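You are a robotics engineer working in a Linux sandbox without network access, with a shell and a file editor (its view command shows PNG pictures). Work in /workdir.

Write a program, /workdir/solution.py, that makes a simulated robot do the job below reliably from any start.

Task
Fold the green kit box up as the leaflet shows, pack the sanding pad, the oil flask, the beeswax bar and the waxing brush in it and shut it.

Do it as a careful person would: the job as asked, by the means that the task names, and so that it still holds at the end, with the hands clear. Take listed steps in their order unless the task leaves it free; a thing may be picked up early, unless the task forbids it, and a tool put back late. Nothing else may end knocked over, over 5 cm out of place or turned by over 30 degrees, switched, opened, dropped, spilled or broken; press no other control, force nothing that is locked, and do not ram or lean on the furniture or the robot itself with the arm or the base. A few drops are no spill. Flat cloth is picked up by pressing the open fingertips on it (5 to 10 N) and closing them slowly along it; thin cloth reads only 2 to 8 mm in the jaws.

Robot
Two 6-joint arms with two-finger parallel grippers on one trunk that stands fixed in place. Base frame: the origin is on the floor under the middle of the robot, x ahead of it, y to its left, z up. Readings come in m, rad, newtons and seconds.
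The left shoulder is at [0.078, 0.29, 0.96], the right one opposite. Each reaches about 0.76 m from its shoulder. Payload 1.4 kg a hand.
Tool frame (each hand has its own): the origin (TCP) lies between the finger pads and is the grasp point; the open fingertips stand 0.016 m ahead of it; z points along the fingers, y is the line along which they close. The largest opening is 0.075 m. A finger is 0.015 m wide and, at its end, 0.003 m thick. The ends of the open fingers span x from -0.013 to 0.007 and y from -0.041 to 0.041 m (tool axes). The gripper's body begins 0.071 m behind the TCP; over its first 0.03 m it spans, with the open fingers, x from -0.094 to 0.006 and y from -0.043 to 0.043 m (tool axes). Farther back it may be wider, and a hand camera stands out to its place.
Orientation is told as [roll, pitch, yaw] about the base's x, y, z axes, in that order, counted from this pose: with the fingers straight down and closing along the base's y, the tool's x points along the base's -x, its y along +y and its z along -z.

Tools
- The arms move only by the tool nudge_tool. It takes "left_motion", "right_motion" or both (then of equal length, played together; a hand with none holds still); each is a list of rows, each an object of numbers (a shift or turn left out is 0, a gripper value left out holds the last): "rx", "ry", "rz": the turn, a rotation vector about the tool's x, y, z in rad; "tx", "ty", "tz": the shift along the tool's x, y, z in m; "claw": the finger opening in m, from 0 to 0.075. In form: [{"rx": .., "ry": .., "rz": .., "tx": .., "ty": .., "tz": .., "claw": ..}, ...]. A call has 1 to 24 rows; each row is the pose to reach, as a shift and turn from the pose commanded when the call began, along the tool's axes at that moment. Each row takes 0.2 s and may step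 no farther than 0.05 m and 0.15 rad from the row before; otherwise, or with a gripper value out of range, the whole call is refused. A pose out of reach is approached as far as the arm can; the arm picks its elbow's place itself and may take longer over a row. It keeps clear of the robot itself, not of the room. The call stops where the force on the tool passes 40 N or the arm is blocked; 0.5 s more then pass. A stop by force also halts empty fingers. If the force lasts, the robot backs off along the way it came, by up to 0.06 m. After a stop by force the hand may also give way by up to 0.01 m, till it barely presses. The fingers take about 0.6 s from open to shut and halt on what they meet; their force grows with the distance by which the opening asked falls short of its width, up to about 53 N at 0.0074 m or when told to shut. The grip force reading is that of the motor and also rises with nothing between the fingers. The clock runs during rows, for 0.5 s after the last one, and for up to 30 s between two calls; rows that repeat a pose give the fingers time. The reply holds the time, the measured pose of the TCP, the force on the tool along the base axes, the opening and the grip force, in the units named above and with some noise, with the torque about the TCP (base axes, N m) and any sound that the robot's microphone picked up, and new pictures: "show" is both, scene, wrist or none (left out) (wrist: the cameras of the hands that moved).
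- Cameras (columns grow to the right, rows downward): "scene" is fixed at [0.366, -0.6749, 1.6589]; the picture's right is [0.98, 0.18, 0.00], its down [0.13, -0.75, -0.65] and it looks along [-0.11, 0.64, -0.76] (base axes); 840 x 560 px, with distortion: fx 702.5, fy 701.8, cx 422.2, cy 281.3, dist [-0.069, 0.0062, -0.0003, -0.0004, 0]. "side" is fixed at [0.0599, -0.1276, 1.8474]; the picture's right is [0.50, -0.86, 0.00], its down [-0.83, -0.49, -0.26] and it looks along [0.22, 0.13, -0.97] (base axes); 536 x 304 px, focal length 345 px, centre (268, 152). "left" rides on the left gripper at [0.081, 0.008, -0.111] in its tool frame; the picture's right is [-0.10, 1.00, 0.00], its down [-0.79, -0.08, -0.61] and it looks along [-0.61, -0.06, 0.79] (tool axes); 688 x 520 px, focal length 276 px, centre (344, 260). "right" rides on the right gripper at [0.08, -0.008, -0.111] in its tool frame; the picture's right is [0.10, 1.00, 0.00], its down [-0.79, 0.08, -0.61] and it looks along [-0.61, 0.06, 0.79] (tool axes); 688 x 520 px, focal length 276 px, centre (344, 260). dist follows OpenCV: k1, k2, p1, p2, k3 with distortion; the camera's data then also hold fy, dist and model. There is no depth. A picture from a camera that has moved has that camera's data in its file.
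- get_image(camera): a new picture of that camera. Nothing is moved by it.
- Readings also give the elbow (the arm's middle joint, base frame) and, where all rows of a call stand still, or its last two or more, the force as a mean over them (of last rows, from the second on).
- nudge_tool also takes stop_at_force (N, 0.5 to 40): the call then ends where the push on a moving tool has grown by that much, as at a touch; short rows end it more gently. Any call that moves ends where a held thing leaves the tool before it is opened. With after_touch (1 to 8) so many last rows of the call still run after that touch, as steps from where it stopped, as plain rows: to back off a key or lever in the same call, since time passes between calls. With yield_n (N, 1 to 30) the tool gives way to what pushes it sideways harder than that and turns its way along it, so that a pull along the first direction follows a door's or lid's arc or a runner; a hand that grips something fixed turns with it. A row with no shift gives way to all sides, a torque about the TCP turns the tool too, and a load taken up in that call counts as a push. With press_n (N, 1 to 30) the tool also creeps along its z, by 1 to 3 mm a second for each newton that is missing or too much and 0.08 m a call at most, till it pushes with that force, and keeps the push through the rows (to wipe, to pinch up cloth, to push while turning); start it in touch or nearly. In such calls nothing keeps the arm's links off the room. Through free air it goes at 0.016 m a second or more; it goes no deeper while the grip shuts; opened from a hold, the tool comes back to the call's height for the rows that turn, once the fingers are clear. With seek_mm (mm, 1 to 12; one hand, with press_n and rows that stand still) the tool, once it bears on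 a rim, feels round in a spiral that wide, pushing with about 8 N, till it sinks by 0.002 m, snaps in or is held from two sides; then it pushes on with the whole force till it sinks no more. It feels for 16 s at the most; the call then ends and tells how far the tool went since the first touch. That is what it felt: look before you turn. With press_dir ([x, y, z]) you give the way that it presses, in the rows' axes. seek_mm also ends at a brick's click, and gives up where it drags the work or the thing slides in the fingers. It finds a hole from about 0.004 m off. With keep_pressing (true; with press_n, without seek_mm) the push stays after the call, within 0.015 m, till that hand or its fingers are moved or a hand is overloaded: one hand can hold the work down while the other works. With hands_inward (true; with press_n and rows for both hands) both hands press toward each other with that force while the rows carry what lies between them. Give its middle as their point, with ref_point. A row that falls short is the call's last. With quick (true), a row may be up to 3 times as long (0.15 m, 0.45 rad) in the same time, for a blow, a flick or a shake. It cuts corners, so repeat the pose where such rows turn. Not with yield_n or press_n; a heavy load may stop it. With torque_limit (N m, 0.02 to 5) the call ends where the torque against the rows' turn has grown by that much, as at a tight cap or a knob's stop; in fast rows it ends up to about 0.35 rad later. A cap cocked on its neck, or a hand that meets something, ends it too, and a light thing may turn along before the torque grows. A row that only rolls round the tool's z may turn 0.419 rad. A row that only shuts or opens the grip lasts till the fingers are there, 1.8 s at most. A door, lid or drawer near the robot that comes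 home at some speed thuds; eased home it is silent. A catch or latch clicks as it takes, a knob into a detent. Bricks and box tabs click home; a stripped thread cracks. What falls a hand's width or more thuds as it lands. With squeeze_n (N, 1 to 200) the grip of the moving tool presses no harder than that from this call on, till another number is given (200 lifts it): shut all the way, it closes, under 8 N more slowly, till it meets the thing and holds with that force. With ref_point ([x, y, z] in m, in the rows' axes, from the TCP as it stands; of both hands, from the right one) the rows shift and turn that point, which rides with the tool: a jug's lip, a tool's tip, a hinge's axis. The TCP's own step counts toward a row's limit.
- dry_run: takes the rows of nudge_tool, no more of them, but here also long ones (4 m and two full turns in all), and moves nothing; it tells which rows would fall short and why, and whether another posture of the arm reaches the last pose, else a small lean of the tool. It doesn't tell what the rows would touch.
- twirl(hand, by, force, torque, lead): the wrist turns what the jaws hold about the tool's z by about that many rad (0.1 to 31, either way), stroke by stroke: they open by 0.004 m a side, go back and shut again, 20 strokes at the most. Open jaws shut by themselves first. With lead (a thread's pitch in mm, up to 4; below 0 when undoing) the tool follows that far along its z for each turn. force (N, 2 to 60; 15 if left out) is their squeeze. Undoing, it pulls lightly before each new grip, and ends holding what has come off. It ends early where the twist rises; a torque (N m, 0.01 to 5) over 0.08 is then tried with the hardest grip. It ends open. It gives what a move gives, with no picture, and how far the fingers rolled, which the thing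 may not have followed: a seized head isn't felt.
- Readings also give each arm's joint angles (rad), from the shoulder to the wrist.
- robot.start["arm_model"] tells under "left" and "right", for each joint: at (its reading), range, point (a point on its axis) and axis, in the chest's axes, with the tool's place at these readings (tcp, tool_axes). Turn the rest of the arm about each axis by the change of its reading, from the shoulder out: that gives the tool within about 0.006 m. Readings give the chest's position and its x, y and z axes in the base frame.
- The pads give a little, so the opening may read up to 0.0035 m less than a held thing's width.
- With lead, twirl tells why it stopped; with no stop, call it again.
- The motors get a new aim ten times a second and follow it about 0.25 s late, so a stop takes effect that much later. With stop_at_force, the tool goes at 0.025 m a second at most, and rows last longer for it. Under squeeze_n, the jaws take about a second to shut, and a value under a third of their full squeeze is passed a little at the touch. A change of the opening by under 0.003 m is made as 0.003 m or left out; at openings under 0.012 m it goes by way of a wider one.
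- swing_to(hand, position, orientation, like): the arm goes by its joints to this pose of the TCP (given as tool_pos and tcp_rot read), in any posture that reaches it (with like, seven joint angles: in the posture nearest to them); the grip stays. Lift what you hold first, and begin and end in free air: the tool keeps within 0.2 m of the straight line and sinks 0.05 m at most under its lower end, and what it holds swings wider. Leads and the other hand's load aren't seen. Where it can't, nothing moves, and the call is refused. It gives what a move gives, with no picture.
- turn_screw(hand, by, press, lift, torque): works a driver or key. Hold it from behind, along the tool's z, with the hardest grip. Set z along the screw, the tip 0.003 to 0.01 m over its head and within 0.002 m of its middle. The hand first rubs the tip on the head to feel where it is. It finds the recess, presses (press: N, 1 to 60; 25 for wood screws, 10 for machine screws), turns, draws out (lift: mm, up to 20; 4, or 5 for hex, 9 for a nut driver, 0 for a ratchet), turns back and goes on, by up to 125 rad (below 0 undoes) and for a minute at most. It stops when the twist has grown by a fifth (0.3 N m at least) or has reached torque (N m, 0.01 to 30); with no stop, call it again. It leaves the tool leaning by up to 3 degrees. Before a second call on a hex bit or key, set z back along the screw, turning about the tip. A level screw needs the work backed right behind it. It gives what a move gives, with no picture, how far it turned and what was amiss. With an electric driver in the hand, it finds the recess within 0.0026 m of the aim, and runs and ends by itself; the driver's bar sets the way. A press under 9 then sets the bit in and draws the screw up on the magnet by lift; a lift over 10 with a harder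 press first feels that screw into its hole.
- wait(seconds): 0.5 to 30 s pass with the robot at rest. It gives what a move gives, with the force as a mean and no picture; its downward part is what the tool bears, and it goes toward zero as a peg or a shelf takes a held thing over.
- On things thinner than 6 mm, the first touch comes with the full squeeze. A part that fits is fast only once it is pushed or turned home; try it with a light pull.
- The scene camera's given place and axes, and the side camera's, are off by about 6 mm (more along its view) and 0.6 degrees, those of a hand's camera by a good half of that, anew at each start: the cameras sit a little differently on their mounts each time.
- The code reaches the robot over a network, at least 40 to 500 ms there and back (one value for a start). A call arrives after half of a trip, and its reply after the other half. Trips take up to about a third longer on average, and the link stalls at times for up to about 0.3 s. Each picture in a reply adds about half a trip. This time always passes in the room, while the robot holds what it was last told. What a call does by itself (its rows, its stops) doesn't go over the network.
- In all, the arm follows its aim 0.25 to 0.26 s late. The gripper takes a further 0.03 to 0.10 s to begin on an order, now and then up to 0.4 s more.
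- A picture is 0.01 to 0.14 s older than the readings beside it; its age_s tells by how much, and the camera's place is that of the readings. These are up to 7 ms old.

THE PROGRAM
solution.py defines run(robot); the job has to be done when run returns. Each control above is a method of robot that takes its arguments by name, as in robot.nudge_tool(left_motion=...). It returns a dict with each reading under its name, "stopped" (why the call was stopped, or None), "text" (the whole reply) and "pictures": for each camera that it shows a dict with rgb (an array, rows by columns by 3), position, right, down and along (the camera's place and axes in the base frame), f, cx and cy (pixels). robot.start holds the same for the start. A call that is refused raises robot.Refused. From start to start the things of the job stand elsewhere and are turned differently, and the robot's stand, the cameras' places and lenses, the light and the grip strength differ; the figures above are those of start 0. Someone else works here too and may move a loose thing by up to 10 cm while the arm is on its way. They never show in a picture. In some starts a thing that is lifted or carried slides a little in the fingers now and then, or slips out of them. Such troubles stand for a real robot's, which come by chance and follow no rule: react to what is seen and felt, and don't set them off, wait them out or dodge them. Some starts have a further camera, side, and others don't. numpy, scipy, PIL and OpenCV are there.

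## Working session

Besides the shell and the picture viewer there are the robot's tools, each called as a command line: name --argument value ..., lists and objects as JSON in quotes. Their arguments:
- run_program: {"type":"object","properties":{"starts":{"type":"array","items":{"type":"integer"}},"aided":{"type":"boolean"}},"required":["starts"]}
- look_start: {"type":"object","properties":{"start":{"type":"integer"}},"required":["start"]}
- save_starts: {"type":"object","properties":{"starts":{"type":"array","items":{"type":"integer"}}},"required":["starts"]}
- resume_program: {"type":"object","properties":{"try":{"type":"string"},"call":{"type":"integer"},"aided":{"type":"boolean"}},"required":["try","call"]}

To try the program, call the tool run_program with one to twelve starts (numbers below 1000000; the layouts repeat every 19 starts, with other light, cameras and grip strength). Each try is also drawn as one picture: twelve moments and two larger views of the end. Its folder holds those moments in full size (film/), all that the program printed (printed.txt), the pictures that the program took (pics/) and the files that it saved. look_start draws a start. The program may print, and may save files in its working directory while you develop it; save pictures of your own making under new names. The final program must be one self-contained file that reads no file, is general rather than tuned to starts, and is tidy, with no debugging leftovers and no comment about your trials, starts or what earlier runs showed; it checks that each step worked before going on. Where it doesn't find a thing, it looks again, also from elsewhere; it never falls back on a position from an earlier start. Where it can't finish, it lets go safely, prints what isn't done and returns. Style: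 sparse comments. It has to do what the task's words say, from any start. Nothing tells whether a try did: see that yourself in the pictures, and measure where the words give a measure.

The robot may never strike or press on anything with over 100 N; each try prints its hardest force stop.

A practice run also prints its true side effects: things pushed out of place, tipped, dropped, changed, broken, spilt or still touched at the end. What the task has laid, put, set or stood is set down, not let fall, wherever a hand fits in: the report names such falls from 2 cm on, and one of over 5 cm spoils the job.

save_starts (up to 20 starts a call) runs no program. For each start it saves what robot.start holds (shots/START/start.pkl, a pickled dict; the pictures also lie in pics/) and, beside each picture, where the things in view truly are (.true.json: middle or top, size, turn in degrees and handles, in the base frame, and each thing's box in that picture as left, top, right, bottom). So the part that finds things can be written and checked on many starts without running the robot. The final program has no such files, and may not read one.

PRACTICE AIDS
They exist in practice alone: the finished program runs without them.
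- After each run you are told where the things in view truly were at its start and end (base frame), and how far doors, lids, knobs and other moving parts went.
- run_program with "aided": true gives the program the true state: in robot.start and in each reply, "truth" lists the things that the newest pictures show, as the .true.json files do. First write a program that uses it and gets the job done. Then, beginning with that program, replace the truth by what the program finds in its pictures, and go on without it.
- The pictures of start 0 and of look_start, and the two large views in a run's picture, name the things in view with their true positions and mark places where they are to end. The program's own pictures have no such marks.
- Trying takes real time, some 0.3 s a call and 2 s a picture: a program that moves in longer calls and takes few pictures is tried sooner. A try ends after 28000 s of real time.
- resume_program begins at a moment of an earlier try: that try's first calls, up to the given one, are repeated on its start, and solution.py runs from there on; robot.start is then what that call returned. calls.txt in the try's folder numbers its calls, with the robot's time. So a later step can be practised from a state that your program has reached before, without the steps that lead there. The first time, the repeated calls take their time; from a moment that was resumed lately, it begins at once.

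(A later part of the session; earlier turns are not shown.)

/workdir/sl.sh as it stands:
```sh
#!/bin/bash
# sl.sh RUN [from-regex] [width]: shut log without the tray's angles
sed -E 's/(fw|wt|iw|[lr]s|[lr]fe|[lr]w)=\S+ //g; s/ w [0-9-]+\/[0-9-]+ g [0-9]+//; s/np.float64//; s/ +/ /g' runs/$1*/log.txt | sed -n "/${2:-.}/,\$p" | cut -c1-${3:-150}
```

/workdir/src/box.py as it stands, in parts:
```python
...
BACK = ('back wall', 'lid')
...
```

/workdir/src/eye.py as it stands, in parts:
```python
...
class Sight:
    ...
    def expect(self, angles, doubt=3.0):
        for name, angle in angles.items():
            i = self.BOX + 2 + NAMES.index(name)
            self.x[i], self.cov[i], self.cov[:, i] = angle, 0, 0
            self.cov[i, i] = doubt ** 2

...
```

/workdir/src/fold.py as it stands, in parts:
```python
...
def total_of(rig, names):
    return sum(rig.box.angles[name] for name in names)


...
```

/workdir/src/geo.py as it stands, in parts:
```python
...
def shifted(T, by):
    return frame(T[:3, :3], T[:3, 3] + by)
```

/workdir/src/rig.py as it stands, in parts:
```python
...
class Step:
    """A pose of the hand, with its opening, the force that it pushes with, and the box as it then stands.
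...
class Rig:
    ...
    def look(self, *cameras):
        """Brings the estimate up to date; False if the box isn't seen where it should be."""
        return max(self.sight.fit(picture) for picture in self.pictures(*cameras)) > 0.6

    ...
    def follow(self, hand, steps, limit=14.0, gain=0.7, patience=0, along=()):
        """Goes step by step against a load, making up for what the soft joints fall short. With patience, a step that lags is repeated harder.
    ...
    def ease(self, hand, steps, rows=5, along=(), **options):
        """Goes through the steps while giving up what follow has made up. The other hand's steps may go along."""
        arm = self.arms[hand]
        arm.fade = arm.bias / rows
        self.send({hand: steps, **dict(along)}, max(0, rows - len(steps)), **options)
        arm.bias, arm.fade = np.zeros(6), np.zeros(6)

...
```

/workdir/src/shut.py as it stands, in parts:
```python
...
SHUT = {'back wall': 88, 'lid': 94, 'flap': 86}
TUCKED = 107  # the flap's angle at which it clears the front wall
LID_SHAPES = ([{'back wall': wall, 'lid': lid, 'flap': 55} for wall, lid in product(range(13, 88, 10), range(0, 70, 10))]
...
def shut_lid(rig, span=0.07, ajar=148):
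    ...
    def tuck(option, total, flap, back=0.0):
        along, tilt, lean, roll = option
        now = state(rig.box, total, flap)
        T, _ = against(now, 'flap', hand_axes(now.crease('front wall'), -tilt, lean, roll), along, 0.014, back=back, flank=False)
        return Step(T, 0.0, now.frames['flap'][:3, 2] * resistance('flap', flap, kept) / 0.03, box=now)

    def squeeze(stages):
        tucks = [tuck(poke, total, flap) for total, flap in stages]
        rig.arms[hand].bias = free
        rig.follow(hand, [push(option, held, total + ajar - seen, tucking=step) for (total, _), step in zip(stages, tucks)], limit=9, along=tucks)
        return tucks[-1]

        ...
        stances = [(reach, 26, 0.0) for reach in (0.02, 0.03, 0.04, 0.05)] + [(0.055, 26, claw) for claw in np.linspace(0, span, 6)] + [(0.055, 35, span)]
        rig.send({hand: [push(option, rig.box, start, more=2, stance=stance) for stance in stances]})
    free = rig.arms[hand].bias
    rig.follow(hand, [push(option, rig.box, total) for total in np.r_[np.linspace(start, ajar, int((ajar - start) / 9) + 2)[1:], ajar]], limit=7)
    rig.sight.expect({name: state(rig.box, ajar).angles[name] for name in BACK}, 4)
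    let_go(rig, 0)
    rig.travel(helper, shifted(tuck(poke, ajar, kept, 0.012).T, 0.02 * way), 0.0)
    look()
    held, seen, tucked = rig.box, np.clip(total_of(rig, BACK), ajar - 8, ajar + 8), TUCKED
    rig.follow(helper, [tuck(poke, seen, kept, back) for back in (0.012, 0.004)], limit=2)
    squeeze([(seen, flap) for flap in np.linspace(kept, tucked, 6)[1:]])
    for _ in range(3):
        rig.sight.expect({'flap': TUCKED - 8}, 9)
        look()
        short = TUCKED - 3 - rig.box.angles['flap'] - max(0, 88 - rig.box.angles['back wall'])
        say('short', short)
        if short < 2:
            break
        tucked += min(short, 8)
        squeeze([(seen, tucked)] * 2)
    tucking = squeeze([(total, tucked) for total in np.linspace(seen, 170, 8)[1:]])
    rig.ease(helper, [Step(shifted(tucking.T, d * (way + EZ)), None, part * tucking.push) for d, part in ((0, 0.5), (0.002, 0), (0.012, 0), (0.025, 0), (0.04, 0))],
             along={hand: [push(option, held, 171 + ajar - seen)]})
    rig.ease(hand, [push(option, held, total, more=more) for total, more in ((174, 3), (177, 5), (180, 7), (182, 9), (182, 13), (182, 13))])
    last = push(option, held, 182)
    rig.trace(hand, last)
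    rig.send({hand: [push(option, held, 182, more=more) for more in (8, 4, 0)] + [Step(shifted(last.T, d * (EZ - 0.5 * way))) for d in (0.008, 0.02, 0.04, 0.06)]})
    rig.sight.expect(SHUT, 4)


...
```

resume_program --try "046_start41" --call 799 --aided true

```text
start 41: the program ran to its end; ended at 1337 s after 107 calls; force stops 0; side effects: none; picture: runs/050_start41/film.png
truly, at the start (base frame, m): green kit box middle [0.442, 0.1, 0.741], turned 171.0 degrees; sanding pad middle [0.408, -0.318, 0.749], turned -165.0 degrees; green kit box inside top [0.442, 0.098, 0.743], turned 171.0 degrees; oil flask middle [0.565, -0.262, 0.749], turned -95.0 degrees; beeswax bar middle [0.713, -0.293, 0.749], turned -4.0 degrees; waxing brush middle [0.376, -0.245, 0.749], turned -156.0 degrees; green kit box right back ear middle [0.309, 0.021, 0.741], turned to 0.0 degrees (shut 90.0, open 0.0); green kit box right side middle [0.325, 0.119, 0.741], turned to -0.0 degrees (shut 90.0, open 0.0); green kit box right lid wing middle [0.304, -0.079, 0.741], turned to 0.0 degrees (shut 90.0, open 0.0); green kit box back wall middle [0.426, 0.001, 0.741], turned to -0.0 degrees (shut 90.0, open 0.0); green kit box lid flap middle [0.395, -0.183, 0.741], turned to 0.0 degrees (shut 90.0, open 0.0); green kit box right front ear middle [0.342, 0.218, 0.741], turned to -0.0 degrees (shut 90.0, open 0.0); green kit box lid middle [0.41, -0.094, 0.741], turned to 0.0 degrees (shut 90.0, open 0.0); green kit box front wall middle [0.459, 0.199, 0.741], turned to -0.0 degrees (shut 90.0, open 0.0); green kit box wall top middle [0.463, 0.229, 0.741], turned to -0.0 degrees (shut 90.0, open 0.0); green kit box left back ear middle [0.542, -0.018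, 0.741], turned to 0.0 degrees (shut 90.0, open 0.0)
truly, at the end (base frame, m): green kit box right lid wing middle [0.343, 0.135, 0.772], turned to 88.1 degrees (shut 90.0, open 0.0); green kit box right side middle [0.339, 0.139, 0.768], turned to 89.7 degrees (shut 90.0, open 0.0); green kit box lid middle [0.431, 0.133, 0.792], turned to 94.3 degrees (shut 90.0, open 0.0); green kit box back wall middle [0.432, 0.065, 0.768], turned to 87.7 degrees (shut 90.0, open 0.0); green kit box wall top middle [0.43, 0.211, 0.795], turned to 82.3 degrees (shut 90.0, open 0.0); green kit box lid flap middle [0.43, 0.203, 0.768], turned to 85.5 degrees (shut 90.0, open 0.0); green kit box inner wall middle [0.43, 0.208, 0.769], turned to 96.9 degrees (shut 90.0, open 0.0); green kit box front wall middle [0.43, 0.215, 0.768], turned to 89.5 degrees (shut 90.0, open 0.0); green kit box left side middle [0.523, 0.141, 0.768], turned to 89.7 degrees (shut 90.0, open 0.0); duster middle [0.477, 0.471, 0.759], its own corners [[0.452, 0.508, 0.741], [0.437, 0.419, 0.741], [0.508, 0.457, 0.741], [0.573, 0.507, 0.748]], 21% lying open
truly, parts that move: green kit box right back ear turns from 90 (shut) to 0 (open) degrees: 0 at the start, 0 to 90.1 on the way, 89.5 at the end; green kit box right side turns from 90 (shut) to 0 (open) degrees: -0 at the start, -0 to 89.7 on the way, 89.7 at the end; green kit box right lid wing turns from 90 (shut) to 0 (open) degrees: 0 at the start, 0 to 88.1 on the way, 88.1 at the end; green kit box back wall turns from 90 (shut) to 0 (open) degrees: -0 at the start, -0 to 90.5 on the way, 87.7 at the end; green kit box lid flap turns from 90 (shut) to 0 (open) degrees: 0 at the start, 0 to 148.7 on the way, 85.5 at the end; green kit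 box right front ear turns from 90 (shut) to 0 (open) degrees: -0 at the start, -0 to 90.5 on the way, 89.6 at the end; green kit box lid turns from 90 (shut) to 0 (open) degrees: 0 at the start, -0.5 to 94.9 on the way, 94.3 at the end; green kit box front wall turns from 90 (shut) to 0 (open) degrees: -0 at the start, -0 to 90.5 on the way, 89.5 at the end
```

```bash
cd /workdir; cat tmp/o1.txt | cut -c1-150; ./sl.sh 050 'shut the lid' | sed -E 's/ lbe=.*\|/ |/' | tail -n +15 | head -56 | cut -c1-130
```

```text
sh n6 s6 [0.415, 0.202]->[0.394, 0.172] 27/37: 36/47/59 36/47/59 could not shut the lid maxflap 112 setb [] cost [(shut 0), (tuck 0), (hold 0)]
sh n2 s102 [0.365, 0.173]->[0.365, 0.174] 17/0: 87/95/82 maxflap 112 setb [] cost [(shut 0), (tuck 0), (hold 1)]
sh n11 s211 [0.39, 0.187]->[0.39, 0.187] 17/0: 87/96/82 maxflap 105 setb [] cost [(shut 0), (tuck 0), (hold 0)]
sh n12 s312 [0.403, 0.146]->[0.406, 0.174] 52/52: 63/57/27 63/58/27 could not shut the lid maxflap 76 setb [] cost [(shut 0), (tuck 0), (hold 1)]
sh n3 s403 [0.428, 0.143]->[0.427, 0.143] 38/49: 44/52/52 44/52/52 could not shut the lid maxflap 112 setb [the right hand did not go the right hand d
sh n5 s505 [0.415, 0.14]->[0.421, 0.161] 84/65: 90/76/16 90/77/-5 could not shut the lid maxflap 60 setb [] cost [(shut 0), (tuck 0)]
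sh n7 s607 [0.378, 0.212]->[0.378, 0.154] 17/0: 87/96/82 maxflap 112 setb [] cost [(shut 0), (tuck 0), (hold 1)]
sh n0 s700 [0.365, 0.185]->[0.365, 0.186] 8/0: 87/95/82 maxflap 112 setb [] cost [(shut 0), (tuck 0), (hold 0)]
sh n4 s804 [0.403, 0.208]->[0.402, 0.206] 17/0: 87/95/82 maxflap 112 setb [] cost [(shut 0), (tuck 0), (hold 0)]
sh n10 s910 [0.39, 0.139]->[0.39, 0.14] 17/0: 87/96/82 maxflap 112 setb [] cost [(shut 0), (tuck 0), (hold 1)]
sh n13 s1013 [0.403, 0.185]->[0.402, 0.186] 17/0: 87/96/82 maxflap 112 setb [] cost [(shut 0), (tuck 0), (hold 0)]
sh n15 s1115 [0.403, 0.13]->[0.402, 0.131] 17/0: 87/95/82 maxflap 112 setb [] cost [(shut 0), (tuck 0), (hold 1)]
sh n16 s1216 [0.365, 0.171]->[0.366, 0.173] 17/0: 86/81/92 87/96/82 maxflap 114 setb [] cost [(shut 0), (tuck 0), (hold 0)]
sh n18 s1318 [0.365, 0.15]->[0.364, 0.15] 17/0: 87/96/82 maxflap 112 setb [] cost [(shut 0), (tuck 0), (hold 1)]
 848 r bw:77 li:8 err [0.6 1.6 4.7] load [ 0.3 0.2 -0.1] bw=79 li=7 fl=55 | 0.431 0.139 -179
 849 r bw:85 li:10 err [-0.7 -1.2 -0.5] load [0.3 0.7 0.2] bw=85 li=7 fl=55 | 0.431 0.139 -179
 850 r bw:88 li:16 err [-0.9 0.8 0.8] load [0.1 0.6 0.1] bw=90 li=10 fl=55 | 0.431 0.139 -179
 851 r bw:88 li:24 err [ 0. -4. -1.6] load [ 0.1 1.9 -0.6] bw=90 li=15 fl=55 | 0.431 0.139 -179
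 852 r bw:88 li:33 err [ 0.5 -2.7 -2.5] load [ 0.3 2.4 -1. ] bw=90 li=26 fl=55 | 0.431 0.139 -179
 853 r bw:88 li:42 err [ 0.5 -1.4 -2.6] load [ 0.4 2.1 -1.4] bw=90 li=36 fl=55 | 0.431 0.139 -179
 854 r bw:88 li:51 err [ 0.4 -1.8 -4.7] load [ 0.1 1.2 -1.8] bw=90 li=47 fl=55 | 0.431 0.139 -179
 855 r bw:88 li:60 err [ 0.7 -2.1 -1.9] load [ 0.7 1.7 -2. ] bw=90 li=54 fl=55 | 0.431 0.139 -179
 856 r bw:88 li:60 err [ 0.8 -2.1 -1.7] load [ 0.8 1.8 -1.9] bw=90 li=54 fl=55 | 0.431 0.139 -179
 861 look scene left 0.79 [-0.9 -2.1 0.2] pose [-15.6 -6.4] -1.2 lbe:84/90 rbe:83/90
 862 l err [-0.8 -0.8 -1.2] load [-0.1 0.9 1. ] bw=90 li=55 fl=55 | 0.432 0.140 -179
 863 l err [ 0.6 -1.1 0.8] load [0. 1. 0.9] bw=90 li=55 fl=55 | 0.432 0.140 -179
 864 r li:60 err [ 1.5 -2.2 -1.9] load [ 0.3 0.9 -1.4] bw=90 li=56 fl=64 | 0.432 0.140 -179
 864 l fl:63 err [ 1.1 1.3 -0.6] load [-0.4 0.1 -0.3] bw=90 li=56 fl=64 | 0.432 0.140 -179
 865 r li:60 err [ 1.4 -0.1 -1. ] load [-0. 0.8 -0.5] bw=90 li=56 fl=76 | 0.432 0.140 -179
 865 l fl:74 err [ 0.8 1.3 -2.3] load [-0.6 -0.6 -0.6] bw=90 li=56 fl=76 | 0.432 0.140 -179
 866 r li:60 err [1. 3. 0.8] load [ 0.1 1.1 -0.3] bw=89 li=58 fl=88 | 0.431 0.140 -179
 866 l fl:85 err [ 1. -0. -2.9] load [-0.6 -1.3 -0.7] bw=89 li=58 fl=88 | 0.431 0.140 -179
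 867 r li:60 err [0.7 3.5 0.4] load [ 0.1 2.1 -0.9] bw=89 li=58 fl=102 | 0.431 0.140 -179
 867 l fl:96 err [-0.6 -1.5 -3.1] load [-0.4 -2.2 -0.1] bw=89 li=58 fl=102 | 0.431 0.140 -179
 868 r li:60 err [0.1 3.6 0.4] load [ 0.1 2.8 -1.9] bw=89 li=58 fl=114 | 0.431 0.140 -179
 868 l fl:107 err [-1.5 -3. -0.5] load [ 0.5 -3.7 -0.2] bw=89 li=58 fl=114 | 0.431 0.140 -179
 870 look scene left 0.73 [-0.3 0.1 -0.2] pose [-14.2 -7.4] -1.1 fl:99/114 lbe:84/90 rbe:83/90
short 5.0
 871 r li:60 fl:52 err [-0.1 3.7 -0.1] load [ 0. 3.3 -3.5] bw=89 li=59 fl=128 | 0.431 0.140 -179
 871 l fl:112 err [-2.2 -5.7 -2.2] load [-0.2 -3. 1. ] bw=89 li=59 fl=128 | 0.431 0.140 -179
 872 r li:60 fl:52 err [0.1 3.5 0.3] load [ 0.1 3.3 -3.3] bw=89 li=59 fl=128 | 0.431 0.140 -179
 872 l fl:112 err [-2.3 -5.7 -2.2] load [-0.2 -2.9 1.1] bw=89 li=59 fl=128 | 0.431 0.140 -179
 874 look scene left 0.74 [ 0.1 -0.4 -0. ] pose [-14.3 -7.5] -0.9 fl:99/128 lbe:84/90 rbe:83/90
short 5.0
 875 r li:60 fl:52 err [ 0. 3.3 -1. ] load [ 0.1 3.3 -4.6] bw=89 li=59 fl=136 | 0.431 0.140 -179
 875 l fl:117 err [-2. -6.9 -1. ] load [-0.1 -2.7 1.7] bw=89 li=59 fl=136 | 0.431 0.140 -179
 876 r li:60 fl:52 err [-0.1 3.2 0. ] load [ 0.2 3.2 -4.2] bw=89 li=59 fl=136 | 0.431 0.140 -179
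 876 l fl:117 err [-2.1 -7.1 -1. ] load [-0.2 -2.6 1.8] bw=89 li=59 fl=136 | 0.431 0.140 -179
 878 look scene left 0.76 [-0. -0.7 -0. ] pose [-14.4 -7.5] -1.0 fl:99/136 lbe:84/90 rbe:83/90
short 5.0
 879 r li:60 fl:52 err [ 0.2 3.1 -1.2] load [-0.2 2.8 -5.2] bw=89 li=59 fl=142 | 0.431 0.140 -179
 879 l fl:122 err [-1.7 -7. 0. ] load [ 0. -2.9 1.8] bw=89 li=59 fl=142 | 0.431 0.140 -179
 880 r li:60 fl:52 err [-0.1 2.9 -0.4] load [-0.3 2.5 -5.1] bw=89 li=59 fl=142 | 0.431 0.140 -179
 880 l fl:122 err [-1.9 -7.2 -0. ] load [ 0.2 -2.9 1.7] bw=89 li=59 fl=142 | 0.431 0.140 -179
 881 r li:63 fl:52 err [-0. 3.1 -0.8] load [ 0.2 3.3 -5. ] bw=90 li=60 fl=148 | 0.431 0.140 -179
 881 l li:61 fl:122 err [-2.1 -8.4 2.9] load [-0.1 -2.5 2.4] bw=90 li=60 fl=148 | 0.431 0.140 -179
 882 r li:67 fl:52 err [-0.5 2.5 -1.2] load [ 0.4 3.8 -4.7] bw=90 li=64 fl=148 | 0.431 0.140 -179
 882 l li:65 fl:122 err [-1.9 -7.9 2.8] load [-0.1 -2.9 2. ] bw=90 li=64 fl=148 | 0.431 0.140 -179
 883 r li:70 fl:52 err [-0.7 1.4 -1.2] load [ 0.2 3.8 -4.4] bw=90 li=67 fl=149 | 0.431 0.140 -179
 883 l li:68 fl:122 err [-2.2 -8.2 4.5] load [ 0.1 -3. 2.1] bw=90 li=67 fl=149 | 0.431 0.140 -179
 884 r li:74 fl:52 err [-0.8 0.4 -0.5] load [ 0.2 4.2 -4.1] bw=90 li=69 fl=147 | 0.431 0.140 -179
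 884 l li:72 fl:122 err [-1.6 -7.8 6.2] load [-0.4 -3.2 1.4] bw=90 li=69 fl=147 | 0.431 0.140 -179
 885 r li:77 fl:52 err [-0.9 -0.3 -0.3] load [ 0.3 4.7 -4.4] bw=90 li=72 fl=144 | 0.431 0.140 -179
 885 l li:75 fl:122 err [-1.8 -6.4 7.3] load [-0.2 -3.9 1. ] bw=90 li=72 fl=144 | 0.431 0.140 -179
 886 r li:81 fl:52 err [-0.8 2.7 2.2] load [ 0.2 4.2 -4.1] bw=90 li=74 fl=142 | 0.431 0.140 -179
 886 l li:79 fl:122 err [-1.7 -5.4 8.2] load [-0.1 -4.4 0.8] bw=90 li=74 fl=142 | 0.431 0.140 -179
 887 r li:84 fl:52 err [-1.3 4. 2.9] load [ 0.7 4.7 -4.8] bw=89 li=79 fl=138 | 0.431 0.140 -179
 887 l li:82 fl:122 err [-2. -5.3 8. ] load [ 0. -4.6 0.4] bw=89 li=79 fl=138 | 0.431 0.140 -179
 889 r li:94 fl:52 err [-2.1 -2.4 -6.8] load [ -0.6 -1.4 -14.3] bw=88 li=95 fl=86 | 0.431 0.140 -179
 SWING left None
```

```bash
cd /workdir && python3 - <<'E'
import sys; sys.path.insert(0,'tmp'); from ed import *
cut('shut','''    held, seen, tucked = rig.box''','''    rig.ease(helper, [Step(shifted(tucking.T''','''    held, seen = rig.box, np.clip(total_of(rig, BACK), ajar - 8, ajar + 8)
    rig.follow(helper, [tuck(poke, seen, kept, back) for back in (0.012, 0.004)], limit=2)
    squeeze([(seen, flap) for flap in np.linspace(kept, TUCKED, 6)[1:]])
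    rig.sight.expect({'flap': TUCKED}, 6)
    look()
    tucking = squeeze([(total, TUCKED) for total in np.linspace(seen, 170, 8)])
''')
sub('shut','TUCKED = 107','TUCKED = 109')
sub('shut','((174, 3), (177, 5), (180, 7), (182, 9), (182, 13), (182, 13))','((174, 3), (177, 5), (180, 7), (182, 8), (182, 9), (182, 9))')
sub('shut','for more in (8, 4, 0)]','for more in (6, 3, 0)]')
E
cat tmp/o1.txt | tail -2 | cut -c1-150; cat src/pack.py
```

```text
sh n17 s1417 [0.428, -0.045]->[0.415, -0.134] 17/0: 87/96/82 maxflap 112 setb [] cost [(shut 0), (tuck 0), (hold 1)]
sh n17 s1517 [0.428, -0.045]->[0.416, -0.134] 50/52: 87/95/82 maxflap 114 setb [] cost [(shut 0), (tuck 0), (hold 1)]


# ---------------------------------------------------------------- packing
ROOM = np.array([(-0.085, -0.072), (0.085, 0.06)])  # of the tray's floor, clear of where the wings and the flap come down
BERTHS = [(x, y) for y in (0.022, -0.031) for x in (0.04, -0.04)]
SQUEEZE = 28


def corners(name, F):
    return apply(F, list(product(*zip(ITEMS[name].low, ITEMS[name].high))))


def is_packed(rig, name):
    p = apply(inv(rig.box.pose), corners(name, rig.items[name]))[:, :2]
    return (p > ROOM[0]).all() and (p < ROOM[1]).all()


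def filling(name, F):
    """The item as spheres."""
    item = ITEMS[name]
    pts = list(product(np.linspace(-1, 1, 5) * (item.high[0] - 0.008), np.linspace(-1, 1, 3) * (item.high[1] - 0.008), [0.01]))
    return np.c_[apply(F, pts), np.full(len(pts), 0.009)]


def berths(rig, name):
    """Free places in the tray, each with a dislike: those of two rows of two, else any other, else on top of the rest."""
    floor = rig.box.pose @ frame(p=CARD * EZ)
    rows = [(-20 * y, floor @ frame(p=(x, y, 0))) for x, y in BERTHS]
    others = [(2.0, floor @ frame(turn(EZ, yaw), (x, y, 0))) for x, y, yaw in product(np.linspace(-0.06, 0.06, 7), np.linspace(-0.045, 0.035, 6), (0, 90))]
    for places in (rows, others):
        places = [(dislike, F) for dislike, F in places if rig.item_gaps(filling(name, F)).min() > 0.001
                  and (np.abs(apply(inv(floor), corners(name, F))[:, :2] - ROOM.mean(0)) < np.diff(ROOM, axis=0) / 2 - 0.004).all()]
        if places:
            return places[:8]
    return [(0.0, F @ frame(p=ITEMS[under].height * EZ)) for under, F in rig.items.items() if under != name and is_packed(rig, under)]


def way_stations(rig):
    """Free places on the table."""
    wall, places = rig.leaflet[0, 3], []
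    for x, y in product(np.arange(wall - DEPTH + 0.06, wall - 0.05, 0.04), np.arange(rig.span[0], rig.span[1] - 0.04, 0.04)):
        column = np.array([(x, y, TABLE + z, 0.04) for z in np.arange(0.01, 0.15, 0.03)])
        if min(rig.box.gaps(column).min(), rig.item_gaps(column).min()) > 0.015:
            places += [frame(turn(EZ, yaw), (x, y, TABLE)) for yaw in range(0, 180, 45)]
    return places


def grip_pose(name, grip):
    """The hand's pose in the item's frame, and the item's width between the jaws."""
    item, (yaw, pitch, roll) = ITEMS[name], grip
    width, middle = (item.width, item.middle) if yaw % 180 == 0 else (item.length, 0.0)
    T = at_point(turn(EZ, yaw) @ DOWN @ turn(EY, pitch) @ turn(EX, roll), (middle, 0, 0.01), (-0.001, 0, 0.008))
    return shifted(T, EZ * (0.003 - apply(T, finger_points(width + 0.008, 0))[:, 2].min())), width


def taking(name, F, grip, lift=0.0, room=0.022):
    T, width = grip_pose(name, grip)
    return Step(shifted(F @ T, lift * EZ), min(OPEN, width + room), exempt=0.012)


def leaving(name, hand, grip, place, lift=0.0, slip=0.0):
    """Where the reach asks for it, the hand leans toward its arm, and the item comes down on an edge."""
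    G, flip, lean = place
    own, width = grip_pose(name, grip)
    own = shifted(own, -slip * EX)
    F = frame(turn(unit(np.cross(EZ, BASES[hand] - G[:3, 3])), lean) @ G[:3, :3] @ turn(EZ, flip), G[:3, 3])
    lowest = min(corners(name, F)[:, 2].min(), apply(F @ own, finger_points(width + 0.008, 0))[:, 2].min() - 0.002)
    return Step(shifted(F @ own, (G[2, 3] - lowest + lift) * EZ), min(OPEN, width + 0.01), exempt=0.012, spare=0.005)


class Porter:
    """Weighs the ways to carry an item. A plan is a hand, its grip and a place."""

    def __init__(self, rig, name):
        self.rig, self.name = rig, name
        self.rivals = {hand: rig.swept(other(hand), [Step(home_pose(other(hand)))]) for hand in HANDS}
        self.across = [((pitch / 25) ** 2 + (roll / 4.5) ** 2 + rig.tries * rig.dice.random(), (yaw, pitch, roll))
                       for yaw, pitch, roll in product((0, 180), (0, 12, -12, 22, -22, 30, -30, -40), (0, 10, -10))]
        self.lengthwise = [(10 + (pitch / 25) ** 2 + rig.tries * rig.dice.random(), (yaw, pitch, 0))
                           for yaw, pitch in product((90, 270), (0, 15, -15, 30, -30, 40, -40, -50, -60)) if ITEMS[name].length < 0.069]

    def setting(self, places):
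        """Gives for a hand and its grip the best of these places, and its cost."""
        options = [(dislike + (lean / 11) ** 2, (G, flip, lean)) for dislike, G in places for flip in (0, 180) for lean in (0, 13, 25)]
        return cache(lambda hand, grip: self.rig.choose(hand, options, lambda place: [leaving(self.name, hand, grip, place, lift) for lift in (0, 0.045)],
                                                        self.rivals[hand], 30))

    def best(self, F, grips, setting, ceiling):
        plan = None
        for hand, (dislike, grip) in product(HANDS[::-1], sorted(grips)):
            cost = dislike + self.rig.cost(hand, [taking(self.name, F, grip)], self.rivals[hand], ceiling - dislike)
            if cost < ceiling and cost + setting(hand, grip)[1] < ceiling and setting(hand, grip)[0]:
                ceiling, plan = cost + setting(hand, grip)[1], (hand, grip, setting(hand, grip)[0])
        return ceiling, plan

    def to_tray(self):
        """The plan that gets the item into the tray, or else to where it can be taken there from."""
        rig, name = self.rig, self.name
        F, into_tray = rig.items[name], self.setting(berths(rig, name))
        cost, plan = self.best(F, self.across, into_tray, 18 + 8 * rig.tries)
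        if cost > 6.5:
            level = [option for option in self.across if option[1][2] == 0]
            stations = [(self.best(G, level, into_tray, min(12, cost - 3)), G) for G in way_stations(rig)]
            stations = [(onward + 2, G) for (onward, found), G in stations if found]
            cost, plan = min((cost, plan), self.best(F, self.across + self.lengthwise, self.setting(stations), cost), key=lambda pair: pair[0])
        if plan: say(f'{plan[0][0]} carry {name}', plan[1], (apply(inv(rig.box.pose), plan[2][0][:3, 3])[:2] * 1000).round(), plan[2][1:], f'cost {cost:.1f}')
        return plan

    def aside(self, goal):
        """The plan that gets the item well away from where the box is to lie."""
        box, places = self.rig.box.moved(goal), []
        for G in way_stations(self.rig):
            room = box.gaps(filling(self.name, G)).min()
            if room > 0.03:
                places.append((max(0, 0.07 - room) / 0.015 + ((G[0, 3] - 0.38) / 0.1) ** 2, G))
        cost, plan = self.best(self.rig.items[self.name], self.across, self.setting(places), 18)
        if plan: say(f'{plan[0][0]} carry {self.name} aside', plan[1], (plan[2][0][:2, 3] * 1000).round(), plan[2][1:], f'cost {cost:.1f}')
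        return plan


def draw_nearer(rig, name):
    """Hooks the shut fingers over an item that can't be gripped where it lies, and draws it toward the arm."""
    item, hand = ITEMS[name], HANDS[int(rig.items[name][1, 3] < 0)]

    def hooked(option, drawn=0.0, lift=0.0, down=0.0):
        aside, swing, lean, roll, over = option
        F = rig.items[name]
        home = deg(np.arctan2(*(BASES[hand] - F[:3, 3])[1::-1]))
        way, R = turn(EZ, home + aside) @ EX, turn(EZ, home + swing) @ turn(EY, lean) @ turn(EZ, roll) @ DOWN
        rim = (item.high[:2] / (np.abs(way @ F[:3, :2]) + 1e-6)).min() * (over > 0)
        own = (0.004 if R[2, 0] < 0 else -0.003, 0, TIP_Z - over)
        return Step(at_point(R, F[:3, 3] + (item.height + lift) * EZ + (drawn - rim) * way, own), 0.0, -down * (EZ - 0.4 * way * (drawn > 0)), own)

    def free(option):
        path = [shifted(rig.items[name], hooked(option, drawn).T[:3, 3] - hooked(option).T[:3, 3]) for drawn in (0.03, 0.06, 0.09)]
        return all(min(rig.item_gaps(filling(name, F)).min(), rig.box.gaps(filling(name, F)).min()) > 0 for F in path)

    options = [((aside / 20) ** 2 + (swing / 25) ** 2 + (lean / 50) ** 2 + 4 * (not over) + rig.tries * rig.dice.random(), (aside, swing, lean, roll, over))
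               for aside, swing, lean, roll, over in product((0, 20, -20, 40, -40), (0, 15, -15), (20, 35, 45, 53, 61), range(0, 360, 45), (0.011, 0))]
    option, cost = rig.choose(hand, [pair for pair in options if free(pair[1])], lambda o: [hooked(o, 0, 0.02), hooked(o, 0, 0, 5), hooked(o, 0.09)])
    if option is None:
        raise Setback(f'no way to get at the {name}')
    say(f'{hand[0]} draw {name}', option, f'cost {cost:.1f}')
    rig.worker = hand
    rig.park(other(hand))
    rig.travel(hand, hooked(option, 0, 0.03).T, 0.0)
    see_items(rig, hand, [name], 3.5)
    rig.follow(hand, [hooked(option, 0, lift) for lift in (0.02, 0.008, 0.003)], limit=2)
    rig.send({hand: [hooked(option, 0, 0, down) for down in (2, 4, 5)] + [hooked(option, drawn, 0, 5) for drawn in np.arange(0.005, 0.091, 0.007)]})
    rig.trace(hand, hooked(option, 0.09))
    rig.ease(hand, [hooked(option, 0.088, lift) for lift in (0, 0.01, 0.03, 0.05)], rows=4)
    rig.items[name] = shifted(rig.items[name], hooked(option, 0.085).T[:3, 3] - hooked(option).T[:3, 3])


def pick_up(rig, name, hand, grip):
    """Grips the item, and tells whether it lay the other way round than thought."""
    arm, item, planned = rig.arms[hand], ITEMS[name], rig.items[name]
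    rig.park(other(hand))
    above = taking(name, planned, grip, 0.04)
    rig.travel(hand, above.T, above.claw)
    for lift in (0.022, None):
        seen = see_items(rig, hand, [name], 3.5).get(name)
        if seen is None and lift:
            raise Setback(f'the {name} is not where it was')
        if seen is not None:
            backward = seen[:3, 0] @ planned[:3, 0] < 0
            F = seen @ item.reversed if backward else seen
        if np.linalg.norm(F[:3, 3] - planned[:3, 3]) > 0.03 or F[:3, 0] @ planned[:3, 0] < 0.95:
            raise Setback(f'the {name} has moved')
        if lift:
            rig.follow(hand, [taking(name, F, grip, lift)] * 2, limit=3)
    rig.follow(hand, [taking(name, F, grip, lift) for lift in (0.012, 0.003, 0)], limit=2)
    rig.trace(hand, taking(name, F, grip))
    if (tip_of(arm.pose) - tip_of(arm.goal))[2] > 0.008:
        raise Setback(f'a finger has come down on the {name}')
    rig.send({hand: [Step(arm.goal, 0.0)]}, rest=2, squeeze_n=SQUEEZE)
    rig.ease(hand, [Step(arm.goal)], rows=2)
    say('  grip', round(arm.width * 1000), arm.grip)
    if arm.width < 0.008:
        raise Setback(f'the jaws missed the {name}')
    rig.carrying = hand, apply(inv(arm.goal), filling(name, F)[1::3, :3])
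    return backward


def look_past(rig, name, hand, grip, backward):
    """Looks at the box past the item in the hand. Gives by how much that lies farther along itself than the grip was meant."""
    item, picture, C = ITEMS[name], rig.pictures(hand)[0], rig.sight.camera(hand)
    F = rig.arms[hand].pose @ inv(grip_pose(name, grip)[0])
    ends = item.reversed if backward else np.eye(4)
    match = Match(picture, C, rig.box, item, F, colours(picture))
    slip = max(np.arange(-0.02, 0.021, 0.002), key=lambda slip: match.score(F @ frame(p=slip * EX) @ ends) * (1 - 20 * slip ** 2))
    slip = slip * (match.fit(F @ frame(p=slip * EX) @ ends) > 0.15 and grip[0] % 180 == 0) + ends[0, 3]
    say(f'  slip {slip * 1000:.0f} fit {match.fit(F @ frame(p=(slip - ends[0, 3]) * EX) @ ends):.2f}', rig.true_slip(name, F))
    picture.hide(C, filling(name, F @ frame(p=slip * EX)), 0.006)
    rig.sight.loosen(0.002)
    if rig.sight.fit(picture) < 0.6 and not rig.look('scene', 'side') and find_box(rig, rig.pictures('scene', 'side') + [picture]) < 0.6:
        raise Setback('the box is not where it was')
    return slip


def set_down(rig, name, hand, grip, backward, place):
    def check():
        if arm.width < 0.008:
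            raise Setback(f'the {name} has slipped out')

    arm, home = rig.arms[hand], inv(rig.box.pose) @ place[0]
    rig.send({hand: [Step(rig.raised(hand, arm.goal, height)) for height in (0.015, 0.03, 0.05)]})
    check()
    rig.travel(hand, rig.raised(hand, leaving(name, hand, grip, place).T, 0.09))
    check()
    slip = look_past(rig, name, hand, grip, backward)
    if np.abs(home[:2, 3]).max() < 0.07:
        place = rig.box.pose @ home, *place[1:]
    if np.linalg.norm((tip_of(arm.goal) - tip_of(leaving(name, hand, grip, place).T))[:2]) > 0.05:
        rig.travel(hand, rig.raised(hand, leaving(name, hand, grip, place).T, 0.09))
    steps = [Step(leaving(name, hand, grip, place, lift, slip).T) for lift in (0.055, 0.035, 0.015, 0.004, 0)]
    rig.follow(hand, [step for step in steps if arm.joints_for(step.T)[1] < -0.003] or steps[-1:], limit=3)
    rig.trace(hand, steps[-1])
    check()
    if (tip_of(arm.pose) - tip_of(arm.goal))[2] > 0.016:
        raise Setback(f'the {name} does not go down')
    rig.carrying, rig.items[name] = None, place[0] @ frame(turn(EZ, place[1] + 180 * backward))
    rig.send({hand: [Step(arm.goal, arm.width + 0.012)]}, rest=2, squeeze_n=200)
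    rig.ease(hand, [Step(rig.raised(hand, arm.goal, height)) for height in (0.012, 0.03, 0.05, 0.07)], rows=4)
    rig.wanted = None
    see_items(rig, hand, [name], 2)


def carry(rig, name, hand, grip, place):
    rig.worker = hand
    backward = pick_up(rig, name, hand, grip)
    back = rig.items[name] @ frame(turn(EZ, 180 * backward)), 0, 0
    for goal in (place, place, back, back):
        try:
            return set_down(rig, name, hand, grip, backward, goal)
        except Setback as why:
            if not rig.carrying or rig.arms[hand].width < 0.008:
                raise
            say('SETBACK', why)
            rig.ease(hand, [Step(rig.arms[hand].goal)], rows=2)
    raise Setback(f'could not set the {name} down')


def make_room(rig):
    """Puts an item aside that keeps the box from a much better place."""
    let_go(rig)
    for rig.tries in range(3):
        rig.wanted = None
        now, trials = best_place(rig)[0], []
        for rig.wanted in ITEMS if now > 4 else ():
            trials.append((*best_place(rig), rig.wanted))
        cost, goal, rig.wanted = min(trials, key=lambda trial: trial[0], default=(now, None, None))
        plan = cost < now - 3 and goal is not None and Porter(rig, rig.wanted).aside(goal)
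        if not plan:
            break
        try:
            carry(rig, rig.wanted, *plan)
        except Setback as why:
            say('SETBACK', why)
            rig.rise(rig.worker)
            find_items(rig, ITEMS)
    rig.wanted = None


def pack(rig):
    let_go(rig)
    failures, unsure = dict.fromkeys(ITEMS, 0), list(ITEMS)
    for _ in range(22):
        try:
            find_items(rig, unsure)
            unsure = []
            if all(is_packed(rig, name) for name in ITEMS):
                look_down_at(rig, HANDS[int(rig.box.pose[1, 3] < 0)], rig.box.pose[:3, 3])
                see_items(rig, rig.worker, ITEMS)
            loose = [name for name in ITEMS if not is_packed(rig, name)]
            if not loose:
                return
            name = rig.wanted = min(loose, key=lambda name: (failures[name], -rig.items[name][1, 3]))
            rig.tries, unsure = failures[name], [name]
            failures[name] += 1
            plan = Porter(rig, name).to_tray()
            if plan:
                carry(rig, name, *plan)
                unsure = []
            elif rig.tries or len(loose) == 1:
                draw_nearer(rig, name)
            else:
                unsure = []
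        except Setback as why:
            say('SETBACK', why)
            rig.rise(rig.worker)
        rig.wanted = None
    raise Trouble('could not pack the ' + ', the '.join(name for name in ITEMS if not is_packed(rig, name)))
```

```bash
cd /workdir && cat src/items.py
```

```text
# ---------------------------------------------------------------- the things to pack
def block(x0, x1, half, z0, z1):
    return np.array(list(product((x0, x1), (-half, half), (z0, z1)))) / 1000


class Item:
    """Its frame lies under its middle, x along it. Its looks are coloured blocks, drawn one over the other; the last one is sought first."""

    def __init__(self, size, looks, middle=0.0, underside=None):
        self.length, self.width, self.height = np.array(size) / 1000
        self.high = np.array([self.length / 2, self.width / 2, self.height])
        self.low = self.high * [-1, -1, 0]
        self.looks, self.middle, self.underside = looks, middle, underside
        self.reversed = frame(turn(EZ, 180), 2 * middle * EX)


ITEMS = {'sanding pad': Item((66, 40, 18), [('blue', block(-33, 33, 20, 0, 18))]),
         'oil flask': Item((71, 36, 19), [('black', block(23, 35, 6, 5, 14)), ('brown', block(-34.5, 20, 16.5, 5, 15)), ('white', block(-27.5, 12, 11, 19, 19))], -0.006,
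                           Item((71, 36, 19), [('black', block(23, 35, 6, 5, 14)), ('amber', block(-34.5, 20, 16.5, 5, 17))], -0.006)),
         'beeswax bar': Item((60, 34, 18), [('yellow', block(-30, 30, 17, 0, 18))]),
         'waxing brush': Item((68, 28, 19), [('red', block(-34, 34, 14, 9, 19))])}


def ramp(x, a, b):
    return np.clip((x - a) / (b - a), 0, 1)


def colours(picture):
    """How well each pixel matches each colour, judged against the table's wood."""
    red, green, blue = np.log(picture.rgb + 8).transpose(2, 0, 1)
    u, v, light = red - green - 0.14, blue - green + 0.12, green - 5.07
    wood = (np.hypot(u, v) < 0.12) & (light > -0.5)
    if wood.sum() > 2000:
        u, v, light = (x - np.median(x[wood]) for x in (u, v, light))
    yellow, glossy = (ramp(-v, *limits) * ramp(np.abs(u - 0.05), 0.32, 0.22) for limits in ((0.22, 0.42), (0.09, 0.17)))
    return {'blue': ramp(v, 0.26, 0.42) * ramp(-u, 0.18, 0.3),
            'yellow': glossy * cv2.dilate(cv2.blur(yellow, (3, 3)), np.ones((45, 45))),
            'red': ramp(u, 0.24, 0.44),
            'brown': ramp(u, 0.04, 0.16) * ramp(-light, 0.15, 0.45),
            'amber': ramp(u, 0.14, 0.24) * ramp(u, 0.58, 0.48) * ramp(-light, 0.3, 0.5) * ramp(-v, 0.03, 0.12),
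            'white': ramp(v - u, 0.06, 0.18) * ramp(light, -0.2, 0.05) * ramp(np.hypot(u + 0.14, v - 0.13), 0.28, 0.18),
            'black': ramp(-light, 0.4, 0.8) * ramp(u, -0.45, -0.3) * ramp(v - u, 0.05, 0.2)}


def ground(box, eye, ray):
    """The frame, where the ray meets it, of what a thing seen along the ray lies on."""
    for name in ('lid', 'back wall', 'base'):
        F = box.frames[name] @ frame(p=EZ * CARD / 2)
        point = eye + ray * ((F[:3, 3] - eye) @ F[:3, 2] + 0.012) / (ray @ F[:3, 2]) - 0.012 * F[:3, 2]
        if F[2, 2] > 0.7 and within(PANELS[name].outline, apply(inv(F), point)):
            return frame(F[:3, :3], point)
    return frame(p=eye + ray * (TABLE + 0.012 - eye[2]) / ray[2] - 0.012 * EZ)


class Match:
    """Lays an item's looks onto the part of a picture round the frame F, leaving out what the box's panels screen."""

    def __init__(self, picture, C, box, item, F, shades):
        self.picture, self.C, self.item, clear = picture, C, item, picture.clear.copy()
        for name, P in box.frames.items():
            outline = apply(P, PANELS[name].outline)
            if np.prod(apply(inv(P), [C[:3, 3], apply(F, 0.012 * EZ)])[:, 2]) < 0 and apply(inv(C), outline)[:, 2].min() > 0.01:
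                cv2.fillConvexPoly(clear, np.int32(picture.project(C, outline)), 0)
        around = picture.project(C, apply(F, block(-65, 65, 65, 0, 20)))
        self.corner, end = np.clip([around.min(0), around.max(0)], 0, clear.shape[::-1]).astype(int)
        part = np.s_[self.corner[1]:end[1], self.corner[0]:end[0]]
        self.clear, self.chief = clear[part], shades[item.looks[-1][0]][part]
        self.gains = [0 * self.clear] + [(2 * shades[colour][part] - 0.8) * self.clear for colour, _ in item.looks]

    def outlines(self, F):
        return [cv2.convexHull(np.int32(8 * (self.picture.project(self.C, apply(F, corners)) - self.corner))) for _, corners in self.item.looks]

    def drawn(self, F):
        mask = np.zeros(self.clear.shape, np.uint8)
        for i, outline in enumerate(self.outlines(F)):
            cv2.fillConvexPoly(mask, outline, i + 1, shift=3)
        return mask

    def score(self, F):
        return np.choose(self.drawn(F), self.gains).sum()

    def refined(self, F):
        for scale in (4, 4, 4, 2, 2, 1, 1, 0.5):
            F = max((F @ frame(turn(EZ, 2 * yaw), (x / 1000, y / 1000, 0)) for x, y, yaw in scale * np.vstack([np.zeros(3), np.eye(3), -np.eye(3)])), key=self.score)
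        return F

    def fit(self, F):
        """How well the item fits there, from 0 to 1."""
        mask = self.drawn(F) > 0
        area = max(mask.sum(), sum(cv2.contourArea(outline) for outline in self.outlines(F)[:2]) / 64, 1)
        near, far = (cv2.dilate(np.uint8(mask), np.ones(2 * [int(np.sqrt(area) * by) + 3])) for by in (0.15, 0.5))
        return (self.score(F) / 1.2 - 2 * self.chief[far > near].sum()) / area


def spot_items(sight, picture, names):
    """For each of these items, the best match in the picture: its fit and its pose."""
    C, shades, found = sight.camera(picture.camera), colours(picture), {}
    for name, item in [(name, ITEMS[name]) for name in names] + [(name, ITEMS[name].underside) for name in names if ITEMS[name].underside]:
        colour, corners = item.looks[-1]
        _, _, stats, centres = cv2.connectedComponentsWithStats(np.uint8(cv2.blur(shades[colour], (3, 3)) * picture.clear > 0.45))
        for size, uv in zip(stats[1:, 4], centres[1:]):
            ray = unit(picture.on_plane(C, uv, TABLE)[0] - C[:3, 3])
            if size < 20 or ray[2] > -0.3:
                continue
            F = ground(sight.box, C[:3, 3], ray)
            expected = cv2.contourArea(cv2.convexHull(np.float32(picture.project(C, apply(F, corners)))))
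            if 0.3 < size / expected < 2.5 and 0.14 < F[0, 3] < 0.95 and abs(F[1, 3]) < 0.65:
                match = Match(picture, C, sight.box, item, F, shades)
                pose = match.refined(max((F @ frame(turn(EZ, yaw)) @ frame(p=-item.middle * EX) for yaw in range(0, 360, 20)), key=match.score))
                pose = max(pose, match.refined(pose @ item.reversed), key=match.score)
                if match.fit(pose) > max(found.get(name, (0,))[0], 0.33 if item is ITEMS[name] else 0.5):
                    found[name] = match.fit(pose), pose
    return found
```

```bash
cd /workdir && ls && wc -l src/*.py && cat mk.sh && ls runs 2>/dev/null | tail -5
```

```text
__pycache__
lg.sh
mk.sh
old
pics
pl.sh
res.sh
runs
sheet.py
shots
sim.py
sl.sh
solution.py
src
start0
sum.sh
tmp
tr.sh
   134 src/arm.py
    82 src/box.py
     2 src/caldata.py
   132 src/dev.py
   368 src/eye.py
   434 src/fold.py
    59 src/geo.py
   115 src/items.py
   176 src/job.py
   103 src/kin.py
     8 src/p1.py
     5 src/p2.py
   293 src/pack.py
    94 src/place.py
   358 src/rig.py
   152 src/shut.py
   160 src/survey.py
  2675 total
#!/bin/bash
cd /workdir; for f in kin arm box geo eye items rig survey fold place $(ls src | grep -E '^(pack|shut|job)\.py' | sed 's/.py//' | awk '{a[$0]=1} END{split("pack shut job",o); for(i=1;i<4;i++) if(a[o[i]]) print o[i]}') dev "$@"; do cat src/$f.py; done > solution.py; python3 -m py_compile solution.py
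046_start56
047_start41
048_start41
049_start41
050_start41
```

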